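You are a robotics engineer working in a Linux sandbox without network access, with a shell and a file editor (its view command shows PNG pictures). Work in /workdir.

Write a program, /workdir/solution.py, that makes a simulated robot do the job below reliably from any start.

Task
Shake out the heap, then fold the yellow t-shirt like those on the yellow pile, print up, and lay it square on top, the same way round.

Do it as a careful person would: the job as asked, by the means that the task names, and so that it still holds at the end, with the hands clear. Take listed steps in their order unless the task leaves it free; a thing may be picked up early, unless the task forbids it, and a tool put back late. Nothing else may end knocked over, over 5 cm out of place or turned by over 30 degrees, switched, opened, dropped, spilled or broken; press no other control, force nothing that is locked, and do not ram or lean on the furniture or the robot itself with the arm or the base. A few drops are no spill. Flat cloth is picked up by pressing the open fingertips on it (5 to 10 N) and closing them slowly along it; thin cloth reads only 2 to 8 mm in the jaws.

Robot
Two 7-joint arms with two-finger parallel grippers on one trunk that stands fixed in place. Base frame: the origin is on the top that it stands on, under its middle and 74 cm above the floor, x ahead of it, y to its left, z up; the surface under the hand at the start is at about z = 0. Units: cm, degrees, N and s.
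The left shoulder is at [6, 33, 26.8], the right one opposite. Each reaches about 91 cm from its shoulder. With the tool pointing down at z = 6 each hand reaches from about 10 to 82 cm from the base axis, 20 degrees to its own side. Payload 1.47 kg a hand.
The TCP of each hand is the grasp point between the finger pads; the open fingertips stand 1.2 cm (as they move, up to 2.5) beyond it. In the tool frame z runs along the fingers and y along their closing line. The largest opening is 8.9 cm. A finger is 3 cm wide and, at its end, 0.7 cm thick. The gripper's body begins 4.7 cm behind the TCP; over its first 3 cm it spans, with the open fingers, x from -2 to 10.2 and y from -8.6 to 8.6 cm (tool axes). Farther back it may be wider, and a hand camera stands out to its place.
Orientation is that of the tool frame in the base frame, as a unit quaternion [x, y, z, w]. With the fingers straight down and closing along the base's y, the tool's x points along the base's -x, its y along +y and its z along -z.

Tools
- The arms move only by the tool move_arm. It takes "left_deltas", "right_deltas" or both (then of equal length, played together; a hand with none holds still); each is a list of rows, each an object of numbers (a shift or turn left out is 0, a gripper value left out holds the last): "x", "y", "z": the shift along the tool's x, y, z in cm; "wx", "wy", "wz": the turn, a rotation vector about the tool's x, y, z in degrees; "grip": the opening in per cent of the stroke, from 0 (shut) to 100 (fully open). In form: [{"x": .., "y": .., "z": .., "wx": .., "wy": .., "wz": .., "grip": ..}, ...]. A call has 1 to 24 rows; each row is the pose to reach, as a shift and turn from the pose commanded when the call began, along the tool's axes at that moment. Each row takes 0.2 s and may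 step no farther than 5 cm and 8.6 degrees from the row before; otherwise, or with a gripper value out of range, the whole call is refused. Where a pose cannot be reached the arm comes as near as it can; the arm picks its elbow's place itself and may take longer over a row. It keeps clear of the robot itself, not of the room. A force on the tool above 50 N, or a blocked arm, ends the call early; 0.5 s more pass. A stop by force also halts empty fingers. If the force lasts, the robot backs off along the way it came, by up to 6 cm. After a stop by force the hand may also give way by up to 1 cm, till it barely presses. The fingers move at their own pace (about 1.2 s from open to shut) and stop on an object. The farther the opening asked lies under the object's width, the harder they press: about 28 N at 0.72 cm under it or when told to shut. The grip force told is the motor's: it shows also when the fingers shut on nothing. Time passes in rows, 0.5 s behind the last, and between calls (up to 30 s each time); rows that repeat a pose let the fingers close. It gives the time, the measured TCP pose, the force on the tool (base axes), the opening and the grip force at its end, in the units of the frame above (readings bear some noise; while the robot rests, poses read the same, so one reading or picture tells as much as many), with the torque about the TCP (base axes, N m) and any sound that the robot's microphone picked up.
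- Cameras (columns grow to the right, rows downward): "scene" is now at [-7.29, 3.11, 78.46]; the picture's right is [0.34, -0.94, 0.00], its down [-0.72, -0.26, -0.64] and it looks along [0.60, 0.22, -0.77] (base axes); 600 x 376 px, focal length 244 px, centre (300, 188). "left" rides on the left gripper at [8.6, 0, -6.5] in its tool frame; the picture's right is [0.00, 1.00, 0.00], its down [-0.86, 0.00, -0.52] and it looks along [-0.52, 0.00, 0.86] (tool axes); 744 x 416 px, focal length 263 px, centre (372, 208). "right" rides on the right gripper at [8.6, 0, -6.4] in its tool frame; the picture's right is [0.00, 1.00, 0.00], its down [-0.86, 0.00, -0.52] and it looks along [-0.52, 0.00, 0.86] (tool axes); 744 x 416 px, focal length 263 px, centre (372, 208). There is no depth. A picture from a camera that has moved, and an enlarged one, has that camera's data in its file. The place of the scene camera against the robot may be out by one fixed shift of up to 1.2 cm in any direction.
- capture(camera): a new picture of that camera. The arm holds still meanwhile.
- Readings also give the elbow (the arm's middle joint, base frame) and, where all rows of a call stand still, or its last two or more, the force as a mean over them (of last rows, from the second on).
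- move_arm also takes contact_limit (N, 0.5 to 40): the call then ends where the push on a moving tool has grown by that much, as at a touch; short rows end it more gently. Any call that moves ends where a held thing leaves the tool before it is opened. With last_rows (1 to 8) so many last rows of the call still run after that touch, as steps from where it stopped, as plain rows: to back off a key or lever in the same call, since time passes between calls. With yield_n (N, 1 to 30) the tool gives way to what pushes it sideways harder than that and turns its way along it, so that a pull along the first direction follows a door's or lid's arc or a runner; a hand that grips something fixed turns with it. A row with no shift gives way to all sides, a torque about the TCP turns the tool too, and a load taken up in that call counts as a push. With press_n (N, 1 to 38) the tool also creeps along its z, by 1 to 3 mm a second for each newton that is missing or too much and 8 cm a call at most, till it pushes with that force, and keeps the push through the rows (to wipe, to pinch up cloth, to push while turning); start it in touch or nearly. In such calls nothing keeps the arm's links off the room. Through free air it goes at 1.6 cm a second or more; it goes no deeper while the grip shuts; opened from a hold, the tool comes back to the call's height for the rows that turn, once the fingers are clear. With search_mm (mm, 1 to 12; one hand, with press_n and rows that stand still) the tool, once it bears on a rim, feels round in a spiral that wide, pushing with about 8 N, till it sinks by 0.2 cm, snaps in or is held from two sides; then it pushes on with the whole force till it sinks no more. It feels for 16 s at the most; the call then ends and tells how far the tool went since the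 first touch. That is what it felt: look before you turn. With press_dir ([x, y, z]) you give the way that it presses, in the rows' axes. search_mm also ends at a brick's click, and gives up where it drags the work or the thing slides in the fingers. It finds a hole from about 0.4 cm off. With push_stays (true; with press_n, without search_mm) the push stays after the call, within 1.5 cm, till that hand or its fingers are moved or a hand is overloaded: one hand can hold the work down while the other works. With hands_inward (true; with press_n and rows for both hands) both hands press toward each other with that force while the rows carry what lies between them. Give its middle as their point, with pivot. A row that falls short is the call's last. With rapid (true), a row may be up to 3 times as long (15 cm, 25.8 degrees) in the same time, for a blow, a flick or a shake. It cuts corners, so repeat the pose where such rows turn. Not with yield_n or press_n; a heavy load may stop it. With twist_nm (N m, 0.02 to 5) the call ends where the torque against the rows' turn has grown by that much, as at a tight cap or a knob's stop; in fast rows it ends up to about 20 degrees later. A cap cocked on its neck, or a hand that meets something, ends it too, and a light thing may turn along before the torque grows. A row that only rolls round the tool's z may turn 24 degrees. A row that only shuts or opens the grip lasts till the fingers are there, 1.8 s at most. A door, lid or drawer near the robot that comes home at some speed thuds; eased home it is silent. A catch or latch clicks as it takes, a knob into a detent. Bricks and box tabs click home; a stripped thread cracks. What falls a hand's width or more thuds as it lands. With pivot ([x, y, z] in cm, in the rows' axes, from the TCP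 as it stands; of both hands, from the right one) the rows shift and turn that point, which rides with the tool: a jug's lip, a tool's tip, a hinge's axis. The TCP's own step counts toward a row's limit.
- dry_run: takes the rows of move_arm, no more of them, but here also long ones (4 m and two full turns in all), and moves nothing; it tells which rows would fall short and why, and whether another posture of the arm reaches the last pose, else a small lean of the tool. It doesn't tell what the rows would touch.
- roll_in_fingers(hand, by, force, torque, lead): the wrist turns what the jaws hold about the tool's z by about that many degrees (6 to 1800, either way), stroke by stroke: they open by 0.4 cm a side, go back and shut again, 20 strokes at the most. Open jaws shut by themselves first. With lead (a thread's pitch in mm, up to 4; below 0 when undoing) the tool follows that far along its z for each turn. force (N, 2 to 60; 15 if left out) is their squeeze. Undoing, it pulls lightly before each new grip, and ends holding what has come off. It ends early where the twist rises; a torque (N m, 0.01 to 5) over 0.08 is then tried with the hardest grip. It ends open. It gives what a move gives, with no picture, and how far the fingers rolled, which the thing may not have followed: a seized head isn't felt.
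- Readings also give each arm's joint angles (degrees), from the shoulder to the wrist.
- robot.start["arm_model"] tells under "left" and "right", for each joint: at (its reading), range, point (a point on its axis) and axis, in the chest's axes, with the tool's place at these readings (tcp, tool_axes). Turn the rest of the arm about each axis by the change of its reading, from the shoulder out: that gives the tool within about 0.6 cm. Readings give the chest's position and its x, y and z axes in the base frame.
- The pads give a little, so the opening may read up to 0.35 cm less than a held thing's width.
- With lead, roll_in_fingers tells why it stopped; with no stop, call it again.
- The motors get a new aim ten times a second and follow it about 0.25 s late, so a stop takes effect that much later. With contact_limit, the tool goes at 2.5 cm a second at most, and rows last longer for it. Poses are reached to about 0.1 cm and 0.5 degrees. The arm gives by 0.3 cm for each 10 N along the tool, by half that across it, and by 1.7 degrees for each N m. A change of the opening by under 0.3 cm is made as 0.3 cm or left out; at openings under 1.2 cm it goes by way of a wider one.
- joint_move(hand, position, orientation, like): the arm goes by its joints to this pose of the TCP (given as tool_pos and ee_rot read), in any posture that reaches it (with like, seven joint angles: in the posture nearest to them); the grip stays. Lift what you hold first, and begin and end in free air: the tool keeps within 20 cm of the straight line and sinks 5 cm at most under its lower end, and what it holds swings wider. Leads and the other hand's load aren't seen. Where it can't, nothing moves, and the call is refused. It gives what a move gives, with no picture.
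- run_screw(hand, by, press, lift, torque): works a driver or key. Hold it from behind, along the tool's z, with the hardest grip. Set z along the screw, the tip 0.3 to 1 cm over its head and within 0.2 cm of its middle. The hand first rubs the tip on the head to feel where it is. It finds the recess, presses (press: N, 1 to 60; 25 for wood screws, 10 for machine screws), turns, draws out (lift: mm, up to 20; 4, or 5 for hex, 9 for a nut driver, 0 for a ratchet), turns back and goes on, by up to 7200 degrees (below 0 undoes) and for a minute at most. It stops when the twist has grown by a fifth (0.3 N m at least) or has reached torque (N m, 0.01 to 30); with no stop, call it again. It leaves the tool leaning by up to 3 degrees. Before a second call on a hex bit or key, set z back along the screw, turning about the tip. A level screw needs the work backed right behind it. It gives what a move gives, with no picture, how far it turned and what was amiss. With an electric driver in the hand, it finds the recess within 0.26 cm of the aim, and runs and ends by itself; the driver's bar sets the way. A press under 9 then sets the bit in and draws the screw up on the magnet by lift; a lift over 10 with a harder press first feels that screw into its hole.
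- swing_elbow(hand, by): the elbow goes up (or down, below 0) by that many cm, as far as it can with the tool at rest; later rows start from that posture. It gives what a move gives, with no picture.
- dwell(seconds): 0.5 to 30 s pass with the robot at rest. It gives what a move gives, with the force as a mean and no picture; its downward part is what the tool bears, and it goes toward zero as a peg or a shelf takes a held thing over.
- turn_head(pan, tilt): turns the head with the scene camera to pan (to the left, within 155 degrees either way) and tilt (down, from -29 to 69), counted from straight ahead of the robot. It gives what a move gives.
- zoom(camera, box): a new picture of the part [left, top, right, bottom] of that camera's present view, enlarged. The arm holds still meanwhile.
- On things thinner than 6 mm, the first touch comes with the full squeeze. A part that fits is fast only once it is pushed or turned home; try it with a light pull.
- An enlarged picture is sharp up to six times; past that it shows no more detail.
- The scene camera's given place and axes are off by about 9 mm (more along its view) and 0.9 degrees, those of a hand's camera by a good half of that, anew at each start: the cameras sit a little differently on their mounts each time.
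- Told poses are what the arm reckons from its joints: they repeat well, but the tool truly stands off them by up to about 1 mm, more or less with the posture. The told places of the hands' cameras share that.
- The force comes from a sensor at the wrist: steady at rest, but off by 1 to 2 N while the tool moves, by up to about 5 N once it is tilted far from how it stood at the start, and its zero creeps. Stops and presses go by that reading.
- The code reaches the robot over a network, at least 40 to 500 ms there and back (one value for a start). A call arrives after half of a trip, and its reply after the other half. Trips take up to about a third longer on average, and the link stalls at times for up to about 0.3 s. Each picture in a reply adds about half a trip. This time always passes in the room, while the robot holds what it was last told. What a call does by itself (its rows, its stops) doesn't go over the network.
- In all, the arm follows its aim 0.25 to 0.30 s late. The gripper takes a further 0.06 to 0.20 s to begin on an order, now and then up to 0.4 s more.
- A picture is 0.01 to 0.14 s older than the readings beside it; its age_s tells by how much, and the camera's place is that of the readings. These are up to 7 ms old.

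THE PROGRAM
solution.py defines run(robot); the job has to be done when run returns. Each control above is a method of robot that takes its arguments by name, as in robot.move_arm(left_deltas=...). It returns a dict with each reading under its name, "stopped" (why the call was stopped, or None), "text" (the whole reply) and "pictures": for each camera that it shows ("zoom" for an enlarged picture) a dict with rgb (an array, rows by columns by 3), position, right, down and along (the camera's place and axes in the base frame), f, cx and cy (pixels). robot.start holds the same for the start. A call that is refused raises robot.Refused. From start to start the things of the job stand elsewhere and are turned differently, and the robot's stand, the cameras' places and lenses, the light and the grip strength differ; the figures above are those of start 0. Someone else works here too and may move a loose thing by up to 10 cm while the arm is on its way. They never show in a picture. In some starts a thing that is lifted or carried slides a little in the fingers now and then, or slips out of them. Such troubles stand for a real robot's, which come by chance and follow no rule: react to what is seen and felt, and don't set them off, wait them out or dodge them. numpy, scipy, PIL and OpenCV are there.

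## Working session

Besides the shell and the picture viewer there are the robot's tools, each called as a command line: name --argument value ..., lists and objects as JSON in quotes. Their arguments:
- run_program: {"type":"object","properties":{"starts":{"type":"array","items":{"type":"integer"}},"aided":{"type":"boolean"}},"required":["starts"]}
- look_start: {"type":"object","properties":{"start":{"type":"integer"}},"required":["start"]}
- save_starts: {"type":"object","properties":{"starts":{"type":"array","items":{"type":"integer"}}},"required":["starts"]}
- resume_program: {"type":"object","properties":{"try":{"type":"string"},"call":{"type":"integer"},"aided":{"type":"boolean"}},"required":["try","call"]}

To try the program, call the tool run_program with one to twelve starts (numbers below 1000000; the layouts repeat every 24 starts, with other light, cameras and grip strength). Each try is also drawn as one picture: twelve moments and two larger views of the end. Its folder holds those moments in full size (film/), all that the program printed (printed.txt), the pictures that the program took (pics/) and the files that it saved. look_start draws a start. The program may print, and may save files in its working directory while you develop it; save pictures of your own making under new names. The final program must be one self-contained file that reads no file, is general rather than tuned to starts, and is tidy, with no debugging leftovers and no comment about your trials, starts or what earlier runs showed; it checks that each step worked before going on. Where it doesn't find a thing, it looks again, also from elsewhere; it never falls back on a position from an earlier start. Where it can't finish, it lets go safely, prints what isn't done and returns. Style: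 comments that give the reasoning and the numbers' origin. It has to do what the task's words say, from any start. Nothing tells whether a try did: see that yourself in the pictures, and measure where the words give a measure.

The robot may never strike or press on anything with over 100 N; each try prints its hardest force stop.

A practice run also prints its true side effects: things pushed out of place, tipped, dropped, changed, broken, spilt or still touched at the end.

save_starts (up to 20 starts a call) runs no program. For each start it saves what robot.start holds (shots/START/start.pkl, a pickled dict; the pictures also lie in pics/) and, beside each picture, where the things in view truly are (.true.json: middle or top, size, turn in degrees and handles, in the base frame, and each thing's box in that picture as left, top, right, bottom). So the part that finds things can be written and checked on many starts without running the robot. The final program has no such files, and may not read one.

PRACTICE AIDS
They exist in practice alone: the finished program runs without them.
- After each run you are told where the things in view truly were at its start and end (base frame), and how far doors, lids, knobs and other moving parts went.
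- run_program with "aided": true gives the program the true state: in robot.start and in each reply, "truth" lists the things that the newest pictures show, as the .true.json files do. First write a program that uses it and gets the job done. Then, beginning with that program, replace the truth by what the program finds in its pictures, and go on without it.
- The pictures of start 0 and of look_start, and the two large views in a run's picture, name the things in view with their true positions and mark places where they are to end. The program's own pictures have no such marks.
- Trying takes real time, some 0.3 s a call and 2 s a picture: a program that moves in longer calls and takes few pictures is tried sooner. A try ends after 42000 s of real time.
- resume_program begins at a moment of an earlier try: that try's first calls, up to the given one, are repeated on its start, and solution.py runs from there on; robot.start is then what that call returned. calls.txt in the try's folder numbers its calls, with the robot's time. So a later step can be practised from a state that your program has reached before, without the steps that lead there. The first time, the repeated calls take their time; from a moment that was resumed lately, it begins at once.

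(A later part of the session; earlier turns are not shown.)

```bash
cd /workdir; sed -n 1,270p src/d_job.py
```

```text
# ---------------------------------------------------------------------- the job

PILE_TOP = 4.1


class Style:
    grip_x, final_shakes = 12.5, 1
    opening, bite, anchored, roll, width, arch, spare = 45, 3.5, True, 0.0, 18.0, 0.7, 0.8
    half_from_neck, half_opening = False, 45
    carry_opening, overhang, carry_anchored, carry_fold_end = 65, 1.5, False, False


def fold_work(frame, edge, target, opening, bite, roll, slack):
    """Takes a rim point over to a target, both given in a frame. The hand stays inside the half
    circle, so the cloth is never taut and what lies on the table is not dragged."""
    inward, crease = unit(target - edge), norm(target - edge) / 2
    half_jaw = opening * STROKE / 2
    start = edge + inward * (bite if Style.anchored else bite - half_jaw)
    end = target - inward * (bite + Style.spare) * (1 if Style.anchored else 0.5)
    t = np.radians([0, 35, 70, 110, 145, 180])[:, None]
    rise = max(Style.arch * (crease - bite / 2), 3.0)
    points = frame.world(np.c_[start + (end - start) * (1 - np.cos(t)) / 2, TIP + rise * np.sin(t) + 1.0 * t / np.pi])
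    way = inward @ frame.axes
    return points, heading(way), slack, -way * roll * vec(0, 0.1, 0.4, 0.7, 1, 1)[:, None]


def side_fold(frame, hem, sleeve, crease):
    return [fold_work(frame, p, vec(2 * crease - p[0], p[1]), Style.opening, Style.bite, Style.roll, 15)
            for p in (hem + (0, 1.6), sleeve)]


def half_fold(frame, hem_sides, neck_sides, hem, neck):
    ends = [[vec(x + k * 2.2, y) for k, x in zip((1, -1), sides)] for sides, y in ((hem_sides, hem), (neck_sides, neck))]
    if Style.half_from_neck:
        ends = [[p - (0, 1.5) for p in ends[1]], [p + (0, 1.0) for p in ends[0]]]
    else:
        ends[1] = [p - (0, 0.7) for p in ends[1]]
    return [fold_work(frame, a, b, Style.half_opening, Style.half_opening * STROKE - 0.5, 0.0, 30) for a, b in zip(*ends)]


def all_folds(frame):
    sides = vec(-1, 1) * Style.width / 2
    return [side_fold(frame, HEM_CORNER * (k, 1), SLEEVE_TIP * (k, 1), k * Style.width / 2) for k in (1, -1)] + [
        half_fold(frame, sides, sides, 0, LENGTH)]


def packet_of(shirt):
    if Style.half_from_neck:
        return Frame(shirt.world((0, LENGTH / 4)), shirt.angle + 180), LENGTH / 2, False
    return Frame(shirt.world((0, 3 * LENGTH / 4)), shirt.angle), LENGTH / 2, True


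def lay_profile(depth):
    """(ahead, z) from shaking to lying, for cloth that hangs `depth` cm from the fingertips.
    It touches down at a shallow slope, so the lowest edge trails instead of tucking under,
    and is drawn a little at the end to pull it smooth."""
    top = depth + TIP + 3
    return np.array([[depth / 2, top + 10], [depth + 3, top], [depth - 5, top - 7], [3, TIP + 2.2], [0, TIP + 0.8]])


def top_point(x):
    """The point of the pattern's upper edge at x from the middle."""
    return vec(x, np.interp(abs(x), *np.transpose([COLLAR, SHOULDER_END, SLEEVE_TIP])))


class Layout:
    """Finds places on the table where the cloth has room and the hands can do their work."""

    CELL = 3

    def __init__(self, room, things):
        self.room = room
        self.grid = lattice(np.arange(-18, 85, self.CELL), np.arange(-60, 62, self.CELL))
        self.free = np.minimum(room.free(self.grid), norm(self.grid[..., None, :] - things).min(-1) - 4)
        self.reach = {}
        for hand, high in product(HANDS, (False, True)):
            rooms = []
            for turn in (-100, 0, 100) if high else (-120, -60, 0, 60, 120):
                poses = np.concatenate([at_height(self.grid, 46.0 if high else TIP),
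                                        bearing(hand, self.grid)[..., None] + turn, 0 * self.grid], -1)
                rooms.append(room.clearance_at(hand, within_reach(hand, poses) if high else poses))
            self.reach[hand, high] = np.maximum(np.max(rooms, 0), -10)

    def value(self, layer, points):
        cells = np.moveaxis((points[..., :2] - self.grid[0, 0]) / self.CELL, -1, 0)
        return ndimage.map_coordinates(layer, cells, order=1, cval=-20)

    def places(self, cloth, tasks, angles, hands=HANDS):
        """For each angle the best frame and its room. cloth: local points that must lie on free
        table; tasks: pairs of lists of local points, one list for each hand."""
        origins = lattice(np.arange(4, 70, 1.5), np.arange(-44, 46, 1.5)).reshape(-1, 2)
        found = []
        for angle in angles:
            turned = Frame((0, 0), angle)

            def reached(hand, points):
                return np.min([self.value(self.reach[hand, p[2] > 25], origins + p[:2]) for p in turned.world(points)], 0)

            rooms = [self.value(self.free, origins + p) for p in turned.world(cloth)]
            for first, second in tasks:
                rooms.append(np.max([np.minimum(reached(h, first), reached(OTHER[h], second)) for h in hands], 0))
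            # Of places that are all roomy enough, the one with the most room all round is taken.
            rooms = np.array(rooms)
            best = np.argmax(np.minimum(rooms.min(0), ENOUGH + 2) + 0.1 * np.minimum(rooms, 12).mean(0))
            found.append((rooms[:, best].min(), Frame(origins[best], angle)))
        return found

    def flat_places(self):
        """Frames for the open shirt, with what each is worth to the folds that follow."""
        tasks = [[work[0][[0, -1]] for work in fold] for fold in all_folds(Frame((0, 0), 90))]
        tasks.append([[(k * 12, SHOULDER_END[1] - y, z) for y, z in lay_profile(SHOULDER_END[1])[[1, -1]]] for k in (1, -1)])
        found = []
        for clear, frame in self.places(PATTERN.outline[::20], tasks, np.arange(-180, 180, 15)):
            if clear > -1:
                worths = [plan_pair(self.room, fold).worth for fold in all_folds(frame)]
                found.append((min(merit(clear), *worths) + 0.3 * np.mean(worths), frame))
        return found


class Job:
    def __init__(self, robot):
        self.room = find_room(list(robot.start["pictures"].values()))
        self.arms = Arms(robot, self.room)
        self.head = None
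        self.pile = self.layout = self.flat_places = None

    # ---- looking

    def picture(self, camera):
        return self.arms.call("capture", camera=camera)["pictures"][camera]

    def scene(self, pan, tilt):
        if self.head != (pan, tilt):
            self.arms.call("turn_head", pan=pan, tilt=tilt)
            self.head = pan, tilt
        return self.picture("scene")

    def look_down(self, hand, centre, z, size):
        """The patch at a place, seen by a hand's camera from just high enough to show all of it:
        clear of the fingers the camera sees from 7 degrees one side of straight down to 42 the other."""
        height = z + size / 1.02
        views = np.array([pose(hand, centre + (0.39 * (height - z) - 8.6) * along(yaw), height - 6.5, yaw)
                          for yaw in np.arange(0, 360, 20)])
        views = np.r_[views, within_reach(hand, views)]
        worths = merit(self.room.clearance_at(hand, views)) - abs(views[:, 3] - bearing(hand, views)) / 200
        self.arms.travel({hand: views[np.argmax(worths)]})
        seen = patches(self.picture(hand), self.room, z)
        return min(seen, key=lambda patch: norm(patch.centre - centre) - patch.area / 30, default=None)

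    @staticmethod
    def nearer_hand(point):
        return min(HANDS, key=lambda hand: norm(point - SHOULDER[hand][:2]))

    def measure_packet(self, centre, z, hand=None):
        """Looks at a folded shirt from above, again if it is not in the middle of the view."""
        for _ in range(3):
            patch = self.look_down(hand or self.nearer_hand(centre), centre, z, 38)
            if patch is None:
                break
            if not patch.cut and norm(patch.centre - centre) < 4:
                return Packet(patch)
            centre = patch.centre
        raise Trouble("no folded shirt is seen there")

    def survey(self):
        """Finds the pile and what else lies on the table."""
        pictures = [self.picture(hand) for hand in HANDS] + [self.scene(pan, 58) for pan in (-115, -55, 0)]
        things = [other_things(picture, self.room) for picture in pictures]
        seen = [patch for picture in pictures for patch in patches(picture, self.room, PILE_TOP)]
        for patch in sorted(seen, key=lambda p: -p.box()[3] - min(len(p.printed()), 200) / 1000):
            try:
                pile = self.measure_packet(patch.centre, PILE_TOP)
            except Trouble:
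                continue
            if pile.fill > 0.9:
                things += [pile.patch.points[::23], pile.patch.outline[::6], other_things(pile.patch.picture, self.room)]
                self.pile, self.layout = pile, Layout(self.room, np.concatenate(things))
                self.flat_places = [(worth + 0.5 * self.stack_plan(*packet_of(frame))[0], frame)
                                    for worth, frame in self.layout.flat_places()]
                return
        raise Trouble("the yellow pile was not found")

    def look(self):
        """The loose shirt as the head sees it, enlarged."""
        for pan, tilt in ((0, 58), (40, 58), (-40, 58), (0, 40)):
            picture = self.scene(pan, tilt)
            loose = [p for p in patches(picture, self.room, 0.5) if norm(p.centre - self.pile.origin) > 16]
            if loose and not loose[0].cut:
                pixels = project(picture, at_height(loose[0].outline, 0.5))
                box = np.r_[np.maximum(pixels.min(0) - 12, 0), np.minimum(pixels.max(0) + 12, picture["rgb"].shape[1::-1])]
                enlarged = self.arms.call("zoom", camera="scene", box=box.astype(int).tolist())["pictures"]["zoom"]
                return min(patches(enlarged, self.room, 0.5) + loose[:1],
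                           key=lambda p: norm(p.centre - loose[0].centre) + 3 * (p is loose[0]))
        raise Trouble("the shirt is not in view")

    # ---- gripping

    def take(self, patch, paths, opening=AJAR, anchored=False, floor=0.0):
        """Pinches at the start of each path. From just above, each hand's camera corrects the
        place; these corrections are returned. A hand that comes up empty tries farther in."""
        arms = self.arms
        draws = {h: anchored * unit(path[-1, :2] - path[0, :2]) * opening * STROKE / 2 for h, path in paths.items()}
        starts = {hand: shifted(path[0], -draws[hand]) for hand, path in paths.items()}
        arms.travel({hand: raised(start, HOVER - TIP) for hand, start in starts.items()})
        shifts = {hand: self.correction(patch, hand, start[:2]) for hand, start in starts.items()}
        empty = list(paths)
        for deeper in (0.0, 1.0, 2.0):
            arms.pinch({h: shifted(starts[h], shifts[h] + deeper * patch.inward(starts[h][:2], 5.0)[0]) for h in empty},
                       opening, floor, draws if anchored else None)
            empty = [hand for hand in empty if not arms.holds(hand)]
            if not empty:
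                return shifts
            arms.let_go(empty, opening)
        raise Trouble("the cloth would not be pinched")

    def correction(self, patch, hand, point):
        shift, agreement = realign(patch, self.picture(hand), point)
        if agreement < 0.85 or abs(shift).max() > 4.2:
            raise Trouble("the cloth is not where it was seen")
        return shift

    @staticmethod
    def rim_grip(patch, point):
        """Just inside the rim, closing across it: that takes the edge and little else."""
        point = patch.outline[np.argmin(norm(patch.outline - point))]
        inward = patch.inward(point, 3.5)[0]
        return point + 1.6 * inward, heading(inward)

    def shake(self, tops, times):
        beat = vec(-11, -11, 0, 0)
        self.arms.play({h: top + np.outer(np.tile(beat, times), vec(0, 0, 1, 0, 0, 0)) for h, top in tops.items()})

    # ---- opening the heap

    def trail_plan(self, patch, tip, hand):
        """A way to lift the shirt by one tip and draw it out toward that hand's own side."""
        point, closing = self.rim_grip(patch, tip)
        idle = standing(elbow_up(OTHER[hand], self.arms.rest_pose(OTHER[hand])))
        task = [(0, 0, 12), (0, 50, 58)], [(0, 30, TIP), (0, 46, TIP)]
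        cloth = list(product((-9, 0, 9), (10, 20, 30, 40, 52))) + [(0, 0)]
        plans = []
        for clear, frame in self.layout.places(cloth, [task], -90 * SIDE[hand] + vec(-20, -10, 0, 10, 20), [hand]):
            points = np.r_[at_height([point, point], vec(TIP, 16)), frame.world([(0, 36, 66), (0, 52, 57), (0, 0, 12)])]
            # The tool turns with the arm, as a twist does no harm to cloth hanging from one tip.
            turn = bearing(hand, points) - bearing(hand, point)
            plan = best_together({hand: ways_to_work(self.room, hand, points, closing + turn, 45), OTHER[hand]: idle})
            plans.append(Plan(plan.worth + merit(clear), plan.room, {hand: plan.paths[hand]}))
        return max(plans, key=lambda plan: plan.worth)

    def trail(self, paths):
        (hand, path), = paths.items()
        self.arms.follow({hand: path[1:3]}, 11, exact=8)
        self.shake({hand: path[2]}, 2)
        self.arms.follow({hand: path[3]}, 7, exact=8)
        self.arms.follow({hand: path[4]})
        self.arms.check_hold([hand])

    def far_tip(self, hand):
        """What hung lowest from this hand now lies farthest from it."""
        patch = self.look()
        return patch, patch.farthest(lambda p: norm(p - self.arms.pose(hand)[:2]))

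    def shake_out(self, heap):
        """Hung from any point, a shirt's lowest point is one of its corners, and hung from that,
        the corner across from it. Ends with the shirt laid down from these two."""
        arms, first = self.arms, self.nearer_hand(heap.centre)
        second = OTHER[first]
        if heap.area < 500:
```

```bash
cd /workdir; sed -n 270,520p src/d_job.py
```

```text
        if heap.area < 500:
            heap = self.look_down(first, heap.centre, 1.0, 34) or heap
        tips = sorted(heap.tips(), key=lambda tip: heap.inward(tip, 6.0)[1])[:3]
        plan = max((self.trail_plan(heap, tip, first) for tip in tips), key=lambda plan: min(plan.room, 1.5))
        need(plan.room)
        self.take(heap, plan.paths)
        self.trail(plan.paths)

        patch, tip = self.far_tip(first)
        plan = self.trail_plan(patch, tip, second)
        need(plan.room)
        arms.let_go([first])
        arms.park([first])
        self.take(patch, plan.paths)
        self.trail(plan.paths)

        patch, tip = self.far_tip(second)
        held = arms.pose(second)
        paths = self.spread_plan([self.rim_grip(patch, tip), (held[:2], held[3] - 90)], second)
        self.take(patch, {first: paths[first]})
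        self.spread(paths, 2)

    @staticmethod
    def carry_works(grips, frame, sign, span, depth, slack):
        """Both hands' ways from their grips up to the shaking and down into a frame;
        sign tells on which side of the frame the first grip ends."""
        (a, _), (b, _) = grips
        turn = wrap(heading(sign * frame.axes[0]) - heading(a - b))
        profile = lay_profile(depth)
        middle = ((a + b) / 2 + frame.world((0, profile[0, 0]))) / 2
        works = []
        for k, (point, closing) in zip((1, -1), grips):
            halfway = middle + k * along(heading(a - b) + turn / 2) * norm(a - b) / 2
            points = np.r_[at_height([point, point, halfway], vec(TIP, 14, 0.7 * profile[0, 1])),
                           frame.world(np.insert(profile, 0, k * sign * span / 2, 1))]
            works.append((points, closing + turn * np.r_[0, 0, 0.5, np.ones(len(profile))], slack))
        return works, turn

    def best_carry(self, candidates, holder=None):
        """candidates: (worth of the place, works, turn). Plans the likeliest few in full.
        holder is the hand that has the second grip already."""
        plans = []
        for place, works, turn in sorted(candidates, key=lambda c: abs(c[2]) / 60 - c[0])[:7]:
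            if holder:
                holding = self.arms.pose(holder), self.arms.joints(holder)
                plan = best_together({OTHER[holder]: ways_to_work(self.room, OTHER[holder], *works[0]),
                                      holder: ways_to_work(self.room, holder, *works[1], holding=holding)})
            else:
                plan = plan_pair(self.room, works)
            plans.append(plan._replace(worth=place + plan.worth - abs(turn) / 90))
        plan = max(plans, key=lambda plan: plan.worth, default=Plan(0, -9, None))
        need(plan.room)
        return plan.paths

    def spread_plan(self, grips, holder=None):
        span, depth = float(np.clip(norm(grips[0][0] - grips[1][0]) + 3, 30, 50)), 33.0
        lay = [np.insert(lay_profile(depth)[[1, -1]], 0, k * span / 2, 1) for k in (1, -1)]
        regrip = [[(k * 14, depth - 5, TIP), (k * span / 2, 0, TIP)] for k in (1, -1)]
        rim = subdivide(np.array([(0, 0), (span / 2 + 2, 0), (span / 2, 14), (14, depth), (0, depth)]), 2)
        candidates = []
        for clear, frame in self.layout.places(np.r_[rim, rim * (-1, 1)], [lay, regrip], (-45, -30, -15, 0, 15, 30, 45, 150, 165, 180, 195, 210)):
            for sign in (1, -1):
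                works, turn = self.carry_works(grips, frame, sign, span, depth, 60)
                if abs(turn) < 150 and clear > -1:
                    # Drawn toward the robot, the far end lies where it is best seen and reached.
                    candidates.append((merit(clear) - abs(wrap(frame.angle)) / 180, works, turn))
        return self.best_carry(candidates, holder)

    @staticmethod
    def top_grip(shirt, side):
        """The place on the upper edge, as near a shoulder as may be, that lies at the rim with
        no other part of the shirt on or under it; None if that edge is hidden."""
        options = []
        for x in np.arange(8, 23, 1.5):
            point = top_point(side * x)
            gap = abs(shirt.patch.outside(shirt.placed(point)))
            if gap < 2.5:
                options.append((abs(x - Style.grip_x) / 4 + max(gap - 1, 0) + 2 * shirt.doubled(point - (side, 2)), side * x))
        return top_point(min(options)[1]) if options else None

    def flat_plan(self, shirt, points):
        """Held by the shoulders, front and back hang straight and the sleeves fall into place."""
        grips = [self.rim_grip(shirt.patch, shirt.placed(point)) for point in points]
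        span, middle = norm(points[0] - points[1]) - 1.2, np.mean(points, 0) - (0, 1.5)
        candidates = []
        for worth, frame in self.flat_places:
            works, turn = self.carry_works(grips, Frame(frame.world(middle), frame.angle + 180),
                                           1 if shirt.shows_print() else -1, span, middle[1], 15)
            if abs(turn) < 150:
                candidates.append((worth, works, turn))
        return self.best_carry(candidates)

    def spread(self, paths, shakes):
        """Lifts the shirt by both grips, draws it taut, shakes it and lays it down."""
        arms = self.arms
        outward = {hand: unit(paths[hand][3, :2] - paths[OTHER[hand]][3, :2]) for hand in HANDS}
        planned = norm(paths[LEFT][3, :2] - paths[RIGHT][3, :2])
        span = min(norm(arms.pose(LEFT)[:2] - arms.pose(RIGHT)[:2]), planned)

        def at_span(index):
            return {hand: shifted(paths[hand][index], outward[hand] * (span - planned) / 2) for hand in HANDS}

        arms.follow({hand: np.r_[paths[hand][1:3], [top]] for hand, top in at_span(3).items()}, 9)
        # The cloth gives about 1 cm a newton, and a pinch holds at least 5 N.
        while True:
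            arms.check_hold(HANDS)
            pull = -np.mean([arms.reading(hand, "force")[:2] @ outward[hand] for hand in HANDS])
            if pull > 1.0 or span > planned + 6:
                break
            span += 2.5 if planned > 35 else 1.5
            arms.follow(at_span(3))
        span -= np.clip(pull - 0.8, 0, 2.5) * planned / 60
        if shakes:
            self.shake(at_span(3), shakes)
        laying = arms.sidestep(at_span(slice(4, None)))
        arms.follow({hand: path[0] for hand, path in laying.items()}, 7)
        arms.follow({hand: path[1:] for hand, path in laying.items()})
        arms.check_hold(HANDS)
        arms.let_go(HANDS)
        arms.park()

    def ready(self, shirt):
        body, sleeves = shirt.strays()
        return (body < 2.5 and sleeves < 3.5 and not shirt.shows_print()
                and all(plan_pair(self.room, fold).room > TOO_TIGHT for fold in all_folds(shirt)))

    def lay_flat(self):
        """Looks and regrips until the shirt lies open, print down, where it can be folded."""
        tries = None  # lay-downs since the last shaking out
        for _ in range(14):
            try:
                patch = self.look()
                if tries is not None:
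                    shirt = Shirt(patch)
                    if self.ready(shirt):
                        return shirt
                    tries += 1
                    points = [self.top_grip(shirt, side) for side in (1, -1)]
                    if tries <= 4 and shirt.misfit < Style.misfit and all(point is not None for point in points):
                        paths = self.flat_plan(shirt, points)
                        self.take(patch, paths)
                        self.spread(paths, Style.final_shakes)
                        continue
                    if tries <= 2 and shirt.misfit < Style.misfit:
                        paths = self.spread_plan([self.rim_grip(patch, shirt.world(shirt.corner(HEM_CORNER * (k, 1)))) for k in (1, -1)])
                        self.take(patch, paths)
                        self.spread(paths, 2)
                        continue
                tries = None
                self.shake_out(patch)
                tries = 0
            except Trouble as trouble:
                self.recover(trouble)
        raise Trouble("the shirt would not lie flat")

    def recover(self, trouble):
        """Sets down whatever is held in the table's middle, and clears the view."""
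        print("trying again:", trouble)
        arms = self.arms
        high = [hand for hand in HANDS if arms.holds(hand) and arms.pose(hand)[2] > 16]
        if high:
            arms.travel({hand: pose(hand, vec(30, 12 * SIDE[hand]), 10) for hand in high})
        low = [hand for hand in HANDS if arms.pose(hand)[2] < 16]
        if low:
            arms.let_go(low)
        arms.park()

    # ---- folding

    def fold_over(self, patch, works, opening):
        plan = plan_pair(self.room, works)
        need(plan.room)
        shifts = self.take(patch, plan.paths, opening, Style.anchored)
        self.arms.follow({hand: shifted(path[1:], shifts[hand]) for hand, path in plan.paths.items()}, 3.0)
        self.arms.check_hold(HANDS)
        self.arms.let_go(HANDS, opening)
        self.arms.park()
        return self.look()

    def fold(self, shirt):
        corners = {k: [shirt.corner(point * (k, 1)) for point in (HEM_CORNER, SLEEVE_TIP)] for k in (1, -1)}
        patch = shirt.patch
        for k in (1, -1):
            patch = self.fold_over(patch, side_fold(shirt, *corners[k], k * Style.width / 2), Style.opening)
        x, y = shirt.local(patch.outline).T
        sides = [[np.median(x[band & (k * x > 5)]) for k in (-1, 1)] for band in ((y > 2.5) & (y < 8), (y > 31) & (y < 38))]
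        hem, neck = np.median(y[(y < 8) & (abs(x) < 6)]), np.percentile(y[(y > 35) & (abs(x) < 8)], 90)
        return self.fold_over(patch, half_fold(shirt, *sides, hem, neck), Style.half_opening)

    # ---- stacking

    def stack_plan(self, packet, length, turn_over=False):
        """The hand, its way up from the packet's collar end, and its way down onto the pile."""
        pile, hand = self.pile, self.nearer_hand(self.pile.origin)
        if Style.carry_fold_end:
            pile, packet = (Frame(frame.origin, frame.angle + 180) for frame in (pile, packet))
        half_jaw = Style.carry_opening * STROKE / 2
        bite = 2 * half_jaw - 0.6
        depth = length - bite
        carry = PILE_TOP + TIP + depth + 4
        grip = length / 2 - (bite if Style.carry_anchored else bite - half_jaw)
        lift = packet.world([(0, grip, TIP), (0, grip - 0.2 * depth, TIP + 0.5 * depth),
                             (0, grip - 0.6 * depth, TIP + 0.95 * depth), (0, grip - 0.8 * depth, carry)])
        end = length / 2 - bite + 0.5
        back, top = end - depth - Style.overhang, PILE_TOP + TIP
        lay = pile.world([(0, back - 2, carry), (0, back, top + depth), (0, back + 0.5 * depth, top + 0.7 * depth),
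                          (0, end - 2.5, top + 3), (0, end, top + 0.5)])

        def best(points, yaws, leans):
            """For each yaw the worth, the room and the path with the best of the leans."""
            paths = np.array([[np.c_[points, np.tile(pose(hand, points.mean(0), 0, yaw, lean)[3:], (len(points), 1))]
                               for lean in options] for yaw, options in zip(yaws, leans)])
            paths[..., 1:, :] = within_reach(hand, paths[..., 1:, :])
            fine = subdivide(paths, 2)
            rooms = self.room.clearance(hand, fine, joints_along(hand, fine)).min(-1)
            worths = merit(rooms) - (norm(np.array(leans)) / 14) ** 2
            return [(w.max(), r[w.argmax()], p[w.argmax()]) for w, r, p in zip(worths, rooms, paths)]

        turns = np.array([0, 10, -10, 20, -20, 30, -30] * 2)
        yaws = np.repeat((90, -90), 7) + turns
        ups = best(lift, packet.angle + yaws, [np.outer((0, 10, -10, 20, -20), along(packet.angle + yaw)) for yaw in yaws])
        downs = best(lay, pile.angle + yaws + 180 * turn_over, [np.outer((0, -6, 6, -12, -20), along(bearing(hand, lay[-1])))] * 14)
        return max(((min(up[0], down[0]) - abs(turn) / 15, min(up[1], down[1]), hand, up[2], down[2])
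                    for up, down, turn in zip(ups, downs, turns)), key=lambda plan: plan[0])

    def stack(self, packet, turn_over=False):
        arms = self.arms
        _, tight, hand, up, down = self.stack_plan(packet, packet.length, turn_over)
        load = [(k * 5.5, d, 3.0) for k in (1, -1) for d in (8, 16)]
        need(tight)
        shift = self.take(packet.patch, {hand: up}, Style.carry_opening, Style.carry_anchored, 0.6)[hand]
        arms.follow({hand: shifted(up[1:], shift)}, 3.5)
        arms.check_hold([hand])
        self.peek("lifted")
        arms.travel({hand: down[0]}, load)
        arms.check_hold([hand])
        self.peek("over")
        arms.follow({hand: down[1:]}, 2.5)
        self.peek("laid")
        arms.let_go([hand], Style.carry_opening)

    def peek(self, tag):
        pass


Style.misfit = 1.9
```

```bash
cd /workdir; cat src/y_log.py src/z11.py work/build.sh work/all.sh work/why.sh work/view.py work/t11.py; cat work/mock.py
```

```text
# ================================================================ trial harness (not part of the final program)
import pickle, time, traceback, json
HEAPS = [(51.2,29.5),(43.6,-3.6),(51.6,27.2),(43.6,5.2),(48.1,-4.7),(45.8,15.9),(46.5,0.1),(47.3,28.1),(47.4,11.3),(48.8,0.5),(46.3,-3.6),(52.1,34.9),
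         (44.3,8.7),(37.4,29.2),(47.9,12.3),(43.1,-6.6),(38.4,22.8),(41.3,20.7),(47.0,16.0),(45.9,18.8),(39.7,24.8),(44.4,-4.0),(47.5,19.0),(37.8,2.5)]
class T:
    truth = {}; n = 0; k = 0; t0 = time.time(); tag = ''; job = None
def log(*a):
    with open('log.txt', 'a') as f: print(*[np.round(x, 1).tolist() if isinstance(x, (np.ndarray, float, np.floating)) else x for x in a], file=f)
def note_truth(r):
    by = {}
    for t in r.get('truth') or []: by.setdefault(t['name'], []).append(t)
    T.truth.update(by); return by
def shirt_truth(): return T.truth['yellow t-shirt'][0]
_call = Arms.call
def call(self, control, **a):
    try: r = _call(self, control, **a)
    except Exception as e:
        log('REFUSED', control, repr(e)[:300]); raise
    T.n += 1; by = note_truth(r); L = self.last
    if control in ('capture', 'zoom'):
        name = a['camera'] if control == 'capture' else 'zoom'
        p = dict(r['pictures'][name]); T.k += 1
        p['jpg'] = cv2.imencode('.jpg', p.pop('rgb')[..., ::-1], [1, 96, cv2.IMWRITE_JPEG_SAMPLING_FACTOR, cv2.IMWRITE_JPEG_SAMPLING_FACTOR_444])[1].tobytes()
        p.update(truth=by, call=T.n, reading={k: v for k, v in L.items() if k not in ('pictures', 'text', 'truth', 'arm_model')})
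        pickle.dump(p, open(f'p{T.k:03d}_{T.tag}_{name}.pkl', 'wb'))
        t = by.get('yellow t-shirt')
        log(f'[{T.n}] pic {T.k} {name}', *( ['TRUE', t[0].get('own_corners'), t[0].get('neck'), t[0].get('lies_open'), t[0].get('top_z')] if t else []))
    elif control != 'dry_run':
        out = [f"[{T.n} t={L['clock']} r={time.time()-T.t0:.0f}] {control[:4]}", {k: (np.round(v).astype(int).tolist() if k == 'like' else v) for k, v in a.items() if 'deltas' not in k and k not in ('position', 'orientation', 'hand')} or '']
        for h in HANDS:
            if h + '_deltas' in a or a.get('hand') == h:
                p = self.pose(h); e = links(h, elbow_up(h, p))[0][3]
                out += [h[0].upper(), len(a.get(h + '_deltas', [])), p, 'w', L[h + '_gripper_width'], 'F', L[h + '_force'], 'el', int(norm(self.reading(h, 'elbow') - e)), 'c', float(self.room.clearance(h, p, self.joints(h))), 'j', np.round(self.reading(h, 'joint angles')).astype(int)]
        log(*out, 'STOPPED ' + str(r['stopped']) if r.get('stopped') else '')
    return r
Arms.call = call
def traced(cls, name, show=None):
    f = getattr(cls, name)
    def g(self, *a, **k):
        old, T.tag = T.tag, (name if name not in ('look', 'take', 'correction', 'look_down', 'measure_packet', 'far_tip') else T.tag + '-' + name[:4]); log('>>', name); t = time.process_time()
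        try: r = f(self, *a, **k)
        except Trouble as e:
            log('<< TROUBLE', name, e); raise
        finally: T.tag = old
        if show: log('<<', name, *show(r), 'cpu', time.process_time() - t)
        return r
    setattr(cls, name, g)
def layout_of(robot):
    note_truth(robot.start)
    if 'yellow t-shirt' in T.truth: c = shirt_truth()['centre'][:2]
    else: c = None
    return None if c is None else int(np.argmin(norm(np.array(HEAPS) - c)))
_need = need
def need(c):
    if c < 2: log('   need', float(c))
    T.needs.append(round(float(c), 1)); _need(c)
T.needs = []
_realign = realign
def realign(patch, picture, point):
    r = _realign(patch, picture, point); log('   realign', point, r[0], round(float(r[1]), 3)); return r
def peek(self, tag):
    old, T.tag = T.tag, tag
    try:
        h = RIGHT; p = self.arms.pose(h)
        self.picture(h)
        pic = self.scene(float(np.clip(np.round(heading(p[:2]) / 20) * 20, -150, 150)) if tag != 'lifted' else 0, 58)
        c = project(pic, p[:3] - (0, 0, 0 if tag == 'laid' else 10))
        box = np.clip(np.r_[c - (110, 70), c + (110, 70)], 0, (600, 376, 600, 376)).astype(int)
        if box[2] - box[0] > 30 and box[3] - box[1] > 30: self.arms.call('zoom', camera='scene', box=box.tolist())
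    finally: T.tag = old
Job.peek = peek
for n in ('survey', 'look', 'take', 'shake_out', 'trail', 'spread', 'fold_over', 'stack', 'recover', 'look_down', 'lay_flat'): traced(Job, n)
for n in ('flat_plan', 'spread_plan'): traced(Job, n, lambda r: [r[LEFT][[0, -1]], r[RIGHT][[0, -1]]])
traced(Job, 'measure_packet', lambda p: [p.origin, float(p.angle), p.width, p.length, round(p.fill, 3)])
_ready = Job.ready
def ready(self, shirt):
    r = _ready(self, shirt)
    log('   SHIRT', shirt.origin, float(shirt.angle), 'misfit', round(float(shirt.misfit), 2), 'strays', np.array(shirt.strays()), 'print', shirt.shows_print(), 'grips', *[self.top_grip(shirt, k) for k in (1, -1)], 'ready', r)
    return r
Job.ready = ready
_recover = Job.recover
def recover(self, trouble):
    T.fails = getattr(T, 'fails', 0) + 1; log('   RECOVER', trouble)
    if T.fails > 3: raise RuntimeError('too many troubles')
    _recover(self, trouble)
Job.recover = recover
_look = Job.look
def look(self):
    r = _look(self)
    if self.arms.last['clock'] > 200 and T.tag.startswith('lay_flat') and not _ready(self, Shirt(r)): raise RuntimeError('too long')
    return r
Job.look = look
_follow = Arms.follow
def follow(self, paths, *a, **k):
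    _follow(self, paths, *a, **k)
    if T.tag == 'spread' and len(a) and a[0] == 7: T.job.scene(0, 58)
    if T.tag == 'fold_over' and len(a) and a[0] == 3.0:
        for h in HANDS: T.job.picture(h)
Arms.follow = follow
VARIANTS = {  # layout: settings
    0:  dict(),
    5:  dict(grip_x=9.5, anchored=False, carry_opening=45),
    13: dict(opening=28, bite=2.1, carry_opening=85, final_shakes=0),
    17: dict(grip_x=9.5, opening=28, bite=2.1, roll=35.0, carry_fold_end=True),
    18: dict(roll=35.0, half_from_neck=True, final_shakes=2),
    22: dict(opening=28, bite=2.1, anchored=False, carry_fold_end=True, carry_opening=45),
    1:  dict(grip_x=9.5, anchored=False, roll=35.0, carry_anchored=True),
    3:  dict(anchored=False, carry_anchored=True, carry_opening=85, final_shakes=0),
    4:  dict(grip_x=9.5, opening=28, bite=2.1, half_from_neck=True, carry_opening=45, final_shakes=2),
    8:  dict(opening=28, bite=2.1, anchored=False, roll=35.0, carry_fold_end=True),
    12: dict(anchored=False, half_from_neck=True, carry_fold_end=True),
    15: dict(grip_x=11, opening=35, bite=2.6, anchored=False),
}
def run(robot):
    s = layout_of(robot)
    for k, v in VARIANTS.get(s, {}).items(): setattr(Style, k, v)
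    log('layout', s, VARIANTS.get(s)); T.job = job = Job(robot); log('room', job.room.angle, job.room.low, job.room.high)
    try:
        job.arms.park(); job.survey(); log('pile truth', T.truth.get('folded yellow t-shirt'))
        log('places', [(round(float(w), 1), int(f.angle), f.world((0, 21)).round().tolist()) for w, f in job.flat_places])
        job.arms.park()
        shirt = job.lay_flat(); log('FLAT', shirt.origin, float(shirt.angle)); print('flat at call', T.n)
        T.tag = 'folded'; patch = job.fold(shirt); print('folded at call', T.n)
        near = job.look_down(RIGHT, patch.centre, 1.5, 38)
        middle, sides, angle, fill = near.box(); q = int(np.round((shirt.angle + 180 * Style.half_from_neck - angle) / 90))
        packet = Frame(middle, angle + 90 * q); packet.length, packet.width, packet.patch = sides[q % 2], sides[1 - q % 2], near
        log('PACKET', middle, float(packet.angle), packet.width, packet.length, round(fill, 3), shirt_truth()); print('packet', packet.width.round(1), packet.length.round(1), round(fill, 2))
        packet.length = min(packet.length, 25)
        job.stack(packet, not Style.half_from_neck)
        T.tag = 'end'; job.look_down(RIGHT, job.pile.origin, 6, 38); job.peek('final'); log('END', shirt_truth()); print('done')
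    except Exception as e:
        log(traceback.format_exc()); print('failed:', repr(e)[:100])
        try: T.tag = 'fail'; job.scene(0, 58)
        except Exception: pass
    log('NEEDS', min(T.needs), sorted(T.needs)[:6])
#!/bin/bash
# usage: build.sh [extra files...]
cd /workdir; cat src/a_geo.py src/b_see.py src/b_see2.py src/c_arm.py src/d_job.py "$@" > solution.py; python3 -m py_compile solution.py
#!/bin/bash
cd /workdir; export OMP_NUM_THREADS=1
python3 work/mock.py $(seq 0 11) > /tmp/m1.txt 2>&1 &  python3 work/mock.py $(seq 12 23) > /tmp/m2.txt 2>&1; wait
cat /tmp/m1.txt /tmp/m2.txt | grep -v "at call" | cut -c1-160 | tr '\n' '|' | sed 's/---/\n/g'
#!/bin/bash
for s in "$@"; do echo == $s; grep "^room\|FLAT\|SHIRT" /tmp/mock/$s/log.txt | cut -c1-60 | tr '\n' ' ' | cut -c1-400; echo; grep -v "pic\|realign" /tmp/mock/$s/log.txt | grep -B4 -m1 "TROUBLE" | sed 's/F \[[^]]*\]//g' | cut -c1-260; grep -A22 Traceback /tmp/mock/$s/log.txt | grep ", in " | tr '\n' ' ' | sed 's/File "[^"]*", //g'; echo; done
import glob,pickle,re,sys,os
import numpy as np, cv2
sys.path.insert(0,'/workdir/work'); from sheet import *
exec(''.join(open('/workdir/src/'+f).read() for f in ('a_geo.py','b_see.py','b_see2.py','c_arm.py')))
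def load(f):
    p=pickle.load(open(f,'rb'))
    if 'jpg' in p: p['rgb']=np.ascontiguousarray(cv2.imdecode(np.frombuffer(p['jpg'],np.uint8),1)[...,::-1])
    p['file']=f; return p
def bgr(p,gain=None):
    im=np.ascontiguousarray(p['rgb'][...,::-1]); g=gain or min(2.0,135/np.median(im)); return cv2.convertScaleAbs(im,alpha=g)
def start_of(d): return int(re.search(r'start(\d+)',d).group(1))
def runs(r): return sorted(glob.glob(f'/workdir/runs/{r:03d}_*'),key=start_of)
def room_of(d):
    m=re.search(r'room (\S+) (\[.*?\]) (\[.*?\])',open(d+'/log.txt').read()); return Room(float(m.group(1)),eval(m.group(2)),eval(m.group(3)))
def dot(im,p,P,col=(0,0,255),r=3,z=0.3):
    P=np.array(P,float); P=P if len(P)==3 else np.r_[P,z]
    cv2.circle(im,tuple(project(p,P).astype(int)),r,col,-1)
def truth_dots(im,p):
    t=p['truth'].get('yellow t-shirt')
    if t:
        for i,c in enumerate(t[0]['own_corners']): dot(im,p,c,(0,0,255) if i<2 else (255,0,0))
        dot(im,p,t[0]['neck'],(0,255,0))
def presses(d):
    """(call, hand, pose, width, force, pose before, force before)"""
    L=[l for l in open(d+'/log.txt') if re.match(r'\[\d+ t=',l)]; out=[]
    pat=r'([LR]) \d+ (\[[^\]]*\]) w (\S+) F (\[[^\]]*\])'
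    for a,b in zip(L,L[1:]):
        if 'press_n' in b:
            pre={m[0]:m for m in re.findall(pat,a)}; dt=float(re.search(r't=(\S+)',b).group(1))-float(re.search(r't=(\S+)',a).group(1))
            for m in re.findall(pat,b):
                if m[0] in pre: out.append((int(b[1:b.index(' ')]),{'L':'left','R':'right'}[m[0]],np.array(eval(m[1])),float(m[2]),eval(m[3]),eval(pre[m[0]][1]),eval(pre[m[0]][3]),dt))
    return out
def plan_view(pa,sh=None,half=34,s=6,extra=()):
    cx,cy=pa.centre; im,_=topview(pa.picture,cx-half,cx+half,cy-half,cy+half,s,pa.z); im=cv2.convertScaleAbs(im,alpha=min(2.0,135/np.median(pa.picture['rgb'])))
    px=lambda P: np.stack([(cy+half-P[...,1])*s,(cx+half-P[...,0])*s],-1).astype(np.int32)
    if sh is not None: cv2.polylines(im,[px(sh.placed(PATTERN.outline))],True,(255,0,0),1)
    t=pa.picture.get('truth',{}); t=t.get('yellow t-shirt') if isinstance(t,dict) else None
    if t:
        for i,c in enumerate(t[0]['own_corners']+[t[0]['neck']]): cv2.circle(im,tuple(px(np.array(c[:2]))),3,[(0,0,255),(0,0,255),(255,0,255),(255,0,255),(0,255,0)][i],-1)
    for P in extra: cv2.circle(im,tuple(px(np.array(P[:2]))),5,(255,255,255),2)
    return im
exec(open('/workdir/work/view.py').read())
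r=int(sys.argv[1]); ims=[];L=[]; only=set(map(int,sys.argv[2:]))
for d in runs(r):
    if only and start_of(d) not in only: continue
    log=open(d+'/log.txt').read(); room=room_of(d); n=0
    for m in re.finditer(r'>> spread\n((?:[\[ ].*\n)+)>> look\n.*\n\[\d+\] pic (\d+) zoom',log):
        p=load(glob.glob(d+f'/p{int(m.group(2)):03d}*')[0]); pa=patches(p,room,0.5)[0]; sh=Shirt(pa)
        nxt=re.match(r'(?:.*\n){0,8}?<< flat_plan (\[\[.*?\]\]) (\[\[.*?\]\])',log[m.end():])
        ex=[eval(g)[0] for g in nxt.groups()] if nxt else []
        ims.append(plan_view(pa,None,32,6,ex)); L.append(f'{start_of(d)}:{p["call"]} {sh.misfit:.2f}'); n+=1
    while n%5: ims.append(np.zeros_like(ims[0])); L.append(''); n+=1
sheet(ims,'work/a.png',5,None,L)
"""Kinematic stand-in with a scripted cloth, to find crashes and planning dead ends."""
import sys, os, pickle, time, shutil, numpy as np, cv2
from scipy.spatial.transform import Rotation as Rot
PILES={0:(35,-41,0),1:(-30,-38,-60),2:(28,-48,10),3:(-27,-42,-20),4:(-20,-38,-45),5:(30,-55,0),6:(-32,-41,-55),7:(22,-55,10),8:(-21,-40,-20),9:(-25,-37,-45),10:(-22,-38,-40),11:(32,-48,0),
12:(-25,-35,-40),13:(16,-56,0),14:(-24,-35,-45),15:(-28,-42,-70),16:(12,-58,0),17:(12,-54,-15),18:(25,-64,0),19:(30,-55,0),20:(22,-56,0),21:(-26,-45,-35),22:(31,-50,-20),23:(-34,-41,-35)}
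PILES.update({0:(34.1,-38.3,1),1:(-31.4,-39.1,-59),12:(-23.5,-36.6,-37),13:(19,-55.4,-10),15:(-27.7,-41.2,-76),17:(14.4,-61.2,-14),18:(26.1,-59.9,3),22:(32.2,-58.7,-24),3:(-26.8,-44.1,-26),4:(-18.6,-39.1,-44),5:(32.6,-60.4,16),8:(-19.8,-39.2,-30)})
PINK={0:(58,-46),2:(58,-43),5:(58,-56),7:(54,-52),11:(58,-44),13:(45,-50),16:(45,-50),17:(47,-54),18:(60,-58),19:(60,-55),20:(55,-52),22:(58,-50)}
def al(a): return np.array([np.cos(np.radians(a)),np.sin(np.radians(a))])
def W(o,a,P): P=np.array(P,float); return o+P[...,:1]*al(a-90)+P[...,1:]*al(a)
def hd(v): return np.degrees(np.arctan2(v[1],v[0]))
HALF=[(15,0),(15,22),(16.5,23.5),(22,31),(14,39),(5,42)]
TEE=HALF+[(-x,y) for x,y in HALF[::-1]]
def circ(c,r): return np.array([c+r*al(a) for a in range(0,360,20)])
class Refused(Exception): pass
class Mock:
    Refused=Refused
    def __init__(s,start,seed=0):
        s.rng=np.random.default_rng(seed+start); s.start=dict(pickle.load(open(f'/workdir/shots/{start}/start.pkl','rb'))); d=s.start
        s.p={h:np.array(d[h+'_tool_pos'],float) for h in('left','right')}; s.R={h:Rot.from_quat(d[h+'_ee_rot']).as_matrix() for h in s.p}
        s.q={h:np.array(d[h+'_joint angles'])*M.JOINT_SENSE[h] for h in s.p}; s.room=M.find_room(list(d['pictures'].values())); s.worst=(99,''); s.fz={h:0 for h in s.p}; s.swings=0
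        s.w={h:8.9 for h in s.p}; s.held={h:False for h in s.p}; s.clock=0; s.pan,s.tilt=d['head pan, tilt']; s.f=d['pictures']['scene']['f']; s.vel={h:np.array([1.,0]) for h in s.p}
        c=np.array(M.HEAPS[start]); a=s.rng.uniform(0,360); s.pile=PILES[start]; s.pink=np.array(PINK.get(start,(-5,-58)),float)
        s.set(c,a,[(11,0),(6,6),(4,11),(-5,8),(-10,6),(-9,-5),(0,-11),(7,-7)],None); s.stage=0; s.maxstep=0; s.tr=[]
        d['truth']=s.truth()
    def set(s,o,a,poly,green,corners=None,neck=(0,0),z=0.5):
        s.o,s.a,s.z=o,a,z; s.poly=W(o,a,poly); s.green=None if green is None else W(o,a,green)
        s.corners=W(o,a,corners if corners is not None else [(1,1),(2,2),(3,3),(4,1)]); s.neck=W(o,a,neck)
    def truth(s):
        return [dict(name='yellow t-shirt',centre=[*s.o,1],own_corners=[[*c,0.1] for c in s.corners.round(1).tolist()],neck=[*s.neck.round(1).tolist(),0.1],lies_open=0,top_z=1)]
    def reply(s,**k):
        r=dict(stopped=None,text='',clock=round(s.clock,1),pictures={},truth=s.truth())
        both=all(s.held.values()); v=s.p['left']-s.p['right']; pull=max(np.linalg.norm(v)-getattr(s,'taut',99),0)*0.8 if both else 0
        for h in s.p:
            r.update({h+'_tool_pos':s.p[h].round(2).tolist(),h+'_ee_rot':Rot.from_matrix(s.R[h]).as_quat().round(3).tolist(),h+'_force':(v/np.linalg.norm(v)*pull*(-1 if h=='left' else 1)).round(1).tolist()[:2]+[s.fz[h]],
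                      h+'_gripper_width':0.35 if s.held[h] else round(s.w[h],2),h+'_elbow':M.links(h,s.q[h])[0][3].tolist(),h+'_joint angles':(s.q[h]*M.JOINT_SENSE[h]).round(1).tolist()})
        r.update(k); return r
    def move_arm(s,left_deltas=None,right_deltas=None,rapid=False,press_n=None,**k):
        was=dict(s.held); n=0; rel={}
        for h,rows in (('left',left_deltas),('right',right_deltas)):
            if not rows: continue
            if not 1<=len(rows)<=24 or (n and n!=len(rows)): raise Refused('rows')
            n=len(rows); p0,R0=s.p[h].copy(),s.R[h].copy()
            for r in rows:
                assert all(type(v) is float for v in r.values()),r
                p=p0+R0@[r.get(c,0) for c in 'xyz']; R=R0@Rot.from_rotvec([r.get('w'+c,0) for c in 'xyz'],degrees=True).as_matrix()
                m=3 if rapid else 1; turn=np.degrees(Rot.from_matrix(s.R[h].T@R).magnitude())
                if np.linalg.norm(p-s.p[h])>5*m-0.1 or turn>8.6*m-0.1: raise Refused(f'step {np.linalg.norm(p-s.p[h])} {turn}')
                if np.linalg.norm((p-s.p[h])[:2])>1: s.vel[h]=(p-s.p[h])[:2]
                P0,P1=M.pose_of(h,s.p[h],s.R[h],s.q[h][6]),M.pose_of(h,p,R,s.q[h][6]); P1[3]=P0[3]+M.wrap(P1[3]-P0[3]); s.q[h]=M.joints_along(h,P0+np.array([[.33],[.67],[1]])*(P1-P0),s.q[h])[-1]
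                s.worst=min(s.worst,(round(float(s.room.clearance(h,P1,s.q[h])),1),f'{h} {M.T.tag} {M.T.n+1}')); s.fz[h]=7 if press_n else 0
                s.p[h],s.R[h]=p,R
                assert p[2]>2.3,('too low',p)
                if 'grip' in r:
                    if not 0<=r['grip']<=100: raise Refused('grip')
                    s.w[h]=r['grip']*0.089
                    if r['grip']>10 and s.held[h]: s.held[h]=False; rel[h]=p
            if press_n: s.p[h][2]=2.7; s.held[h]=s.w[h]<0.1; s.taut=np.linalg.norm(s.p['left']-s.p['right'])+s.rng.uniform(0,5); s.lifted=False
            if s.held[h] and s.p[h][2]>40: s.lifted=True
        s.clock+=0.2*n+0.6+(1.2 if press_n else 0)
        one=[h for h in s.p if s.held[h]]
        if len(one)==1 and s.stage<2 and s.lifted and s.p[one[0]][2]<14:
            s.lifted=False; h=one[0]; s.set(s.p[h][:2].copy(),hd(-s.vel[h]),[(0,0),(8,20),(7,34),(s.rng.uniform(-5,5),s.rng.uniform(38,46)),(-8,30)],None)
        if len(rel)==2:
            o=(rel['left']+rel['right'])[:2]/2; sp=np.linalg.norm(rel['left']-rel['right'])/2+2; a=hd(-s.vel['left'])+s.rng.normal(0,2); s.stage=max(s.stage,1)+1; k=s.rng.choice([-1,1])
            TEE=[tuple(p) for p in np.r_[M.HALF_PATTERN,M.HALF_PATTERN[::-1]*(-1,1)]]
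            if s.stage==2:
                A,B=M.HEM_CORNER*(k,1),M.SLEEVE_TIP*(-k,1); f=M.Frame((A+B)/2,hd(B-A)+90); L=f.local(M.PATTERN.points); L[:,1]=abs(L[:,1]); L[:,0]*=s.rng.choice([-1,1])
                im=np.zeros((400,400),np.uint8); im[tuple(np.round(L*4+200).astype(int).T)]=1; im=cv2.morphologyEx(im,cv2.MORPH_CLOSE,np.ones((3,3),np.uint8))
                c=max(cv2.findContours(im,0,1)[0],key=len)[::3,0,::-1]; up=s.rng.random()<0.5
                s.set(o,a,(c-200)/4,L[np.argmin(np.linalg.norm(M.PATTERN.points-M.PRINT_MIDDLE,axis=1))] if up else None); s.stage=3
            elif s.stage==4: s.set(o+38.5*al(a)+s.rng.normal(0,0.7,2),a+180,TEE,None,[(15,0),(-15,0),(22,31),(-22,31)],(0,40))
            if s.stage==5: s.set(s.o,s.a,[(9.3,0),(9.3,41.5)]+TEE[5:],None)
            if s.stage==6: s.set(s.o,s.a,[(9.3,0),(9.3,42.5),(-9.3,42.5),(-9.3,0)],None)
            if s.stage==7:
                y=0 if M.Style.half_from_neck else 21.5
                s.set(s.o,s.a,[(9.3,y-.5),(9.3,y+21.5),(-9.3,y+21.5),(-9.3,y-.5)],(0,y+14),z=1.5)
        if len(rel)==1 and s.stage>=7: s.set(np.array(s.pile[:2],float),s.pile[2],[(9.5,10.5),(-9.5,10.5),(-9.5,-10.5),(9.5,-10.5)],(0,-3.5),z=6)
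        return s.reply()
    def turn_head(s,pan,tilt):
        if abs(pan)>155 or not -29<=tilt<=69: raise Refused('head')
        s.pan,s.tilt=pan,tilt; s.clock+=1.3; return s.reply()
    def dry_run(s,**k): return {}
    def dwell(s,seconds): s.clock+=seconds; return s.reply()
    def swing_elbow(s,hand,by):
        P=M.pose_of(hand,s.p[hand],s.R[hand],s.q[hand][6]); q=s.q[hand]
        for _ in range(150):
            c=M.approach(hand,q+2*np.r_[np.eye(7)[[0,2]],-np.eye(7)[[0,2]]],np.tile(P,(4,1)),3); c=c[((c>M.JOINT_RANGE[0]+3)&(c<M.JOINT_RANGE[1]-3)).all(1)]
            if not len(c): break
            z=M.links(hand,c)[0][:,3,2]
            if z.max()<M.links(hand,q)[0][3,2]+1e-3: break
            q=c[z.argmax()]
        s.q[hand]=q; s.clock+=1.5; s.swings+=1; return s.reply()
    def joint_move(s,hand,position,orientation,like):
        q=np.array(like)*M.JOINT_SENSE[hand]; Q=s.q[hand]+np.linspace(0,1,9)[:,None]*(q-s.q[hand]); pl,fr=M.links(hand,Q); tcp=pl[:,6]+M.HAND_LENGTH*fr[:,6,:,2]
        s.worst=min(s.worst,(round(float((s.room.gaps(M.balls_of(hand,Q))-M.RADII).min()),1),f'{hand} jm {M.T.n+1}')); s.maxstep=max(s.maxstep,round(float(np.linalg.norm(tcp-np.linspace(tcp[0],tcp[-1],9),axis=1).max()),1))
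        assert np.linalg.norm(tcp[-1]-position)<1.5,(tcp[-1],position); s.clock+=0.8+abs(q-s.q[hand]).max()/60; s.q[hand]=q; s.p[hand]=np.array(position); s.R[hand]=Rot.from_quat(orientation).as_matrix(); s.swings+=1; return s.reply()
    def cam(s,c):
        if c=='scene':
            a=np.r_[al(s.pan)*np.cos(np.radians(s.tilt)),-np.sin(np.radians(s.tilt))]; r=np.r_[al(s.pan-90),0]
            return dict(position=np.r_[-7.7*al(s.pan),78],right=r,down=np.cross(a,r),along=a,f=s.f,cx=300,cy=188),(600,376)
        R=s.R[c]; return dict(position=s.p[c]+R@[8.6,0,-6.5],right=R@[0,1,0],down=R@[-.857,0,-.515],along=R@[-.515,0,.857],f=263,cx=372,cy=208),(744,416)
    def draw(s,p,size):
        im=np.full((size[1],size[0],3),(125,125,118),np.uint8); u,v=np.meshgrid(np.arange(size[0])+.5,np.arange(size[1])+.5); uv=np.dstack([u,v]); o=np.array(s.pile[:2],float); a=s.pile[2]
        for P,z,col in [(circ(s.pink,10),1,(150,70,90)),(W(o,a,[(9.5,10.5),(-9.5,10.5),(-9.5,-10.5),(9.5,-10.5)]),4.1,(170,125,30)),(circ(W(o,a,(0,-3.5)),2.5),4.1,(50,85,55)),(s.poly,s.z,(170,125,30))]+([] if s.green is None else [(circ(s.green,2.5),s.z,(50,85,55))]):
            D=M.resample(P,0.5); D=np.c_[D,np.full(len(D),z)]; ok=(D-p['position'])@p['along']>3
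            if ok.sum()>3: cv2.fillPoly(im,[np.round((M.project(p,D[ok]).clip(-5000,5000)-.5)*16).astype(np.int32)],col,shift=4)
        return dict(p,rgb=im)
    def capture(s,camera): s.clock+=0.15; return s.reply(pictures={camera:s.draw(*s.cam(camera))})
    def zoom(s,camera,box):
        p,size=s.cam(camera); assert all(type(b) is int for b in box); k=min(size[0]/(box[2]-box[0]),size[1]/(box[3]-box[1])); c=np.array([box[0]+box[2],box[1]+box[3]])/2
        p.update(f=p['f']*k,cx=(p['cx']-c[0])*k+size[0]/2,cy=(p['cy']-c[1])*k+size[1]/2); return s.reply(pictures={'zoom':s.draw(p,size)})
if __name__=='__main__':
    import importlib.util
    for start in map(int,sys.argv[1:]):
        d=f'/tmp/mock/{start}'; shutil.rmtree(d,ignore_errors=True); os.makedirs(d); os.chdir(d)
        spec=importlib.util.spec_from_file_location('sol','/workdir/solution.py'); M=importlib.util.module_from_spec(spec); spec.loader.exec_module(M)
        t=time.time(); m=Mock(start); print('---',start); M.run(m)
        print('   clock',round(m.clock),'cpu',round(time.time()-t),'swings',m.swings,'dev',m.maxstep,'worst',m.worst)
```

```bash
cd /workdir; python3 work/t11.py 11 0 5 13 17 22 1; python3 -c "
from PIL import Image; print(Image.open('work/a.png').size)"
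```

```text
(1920, 2304)
```

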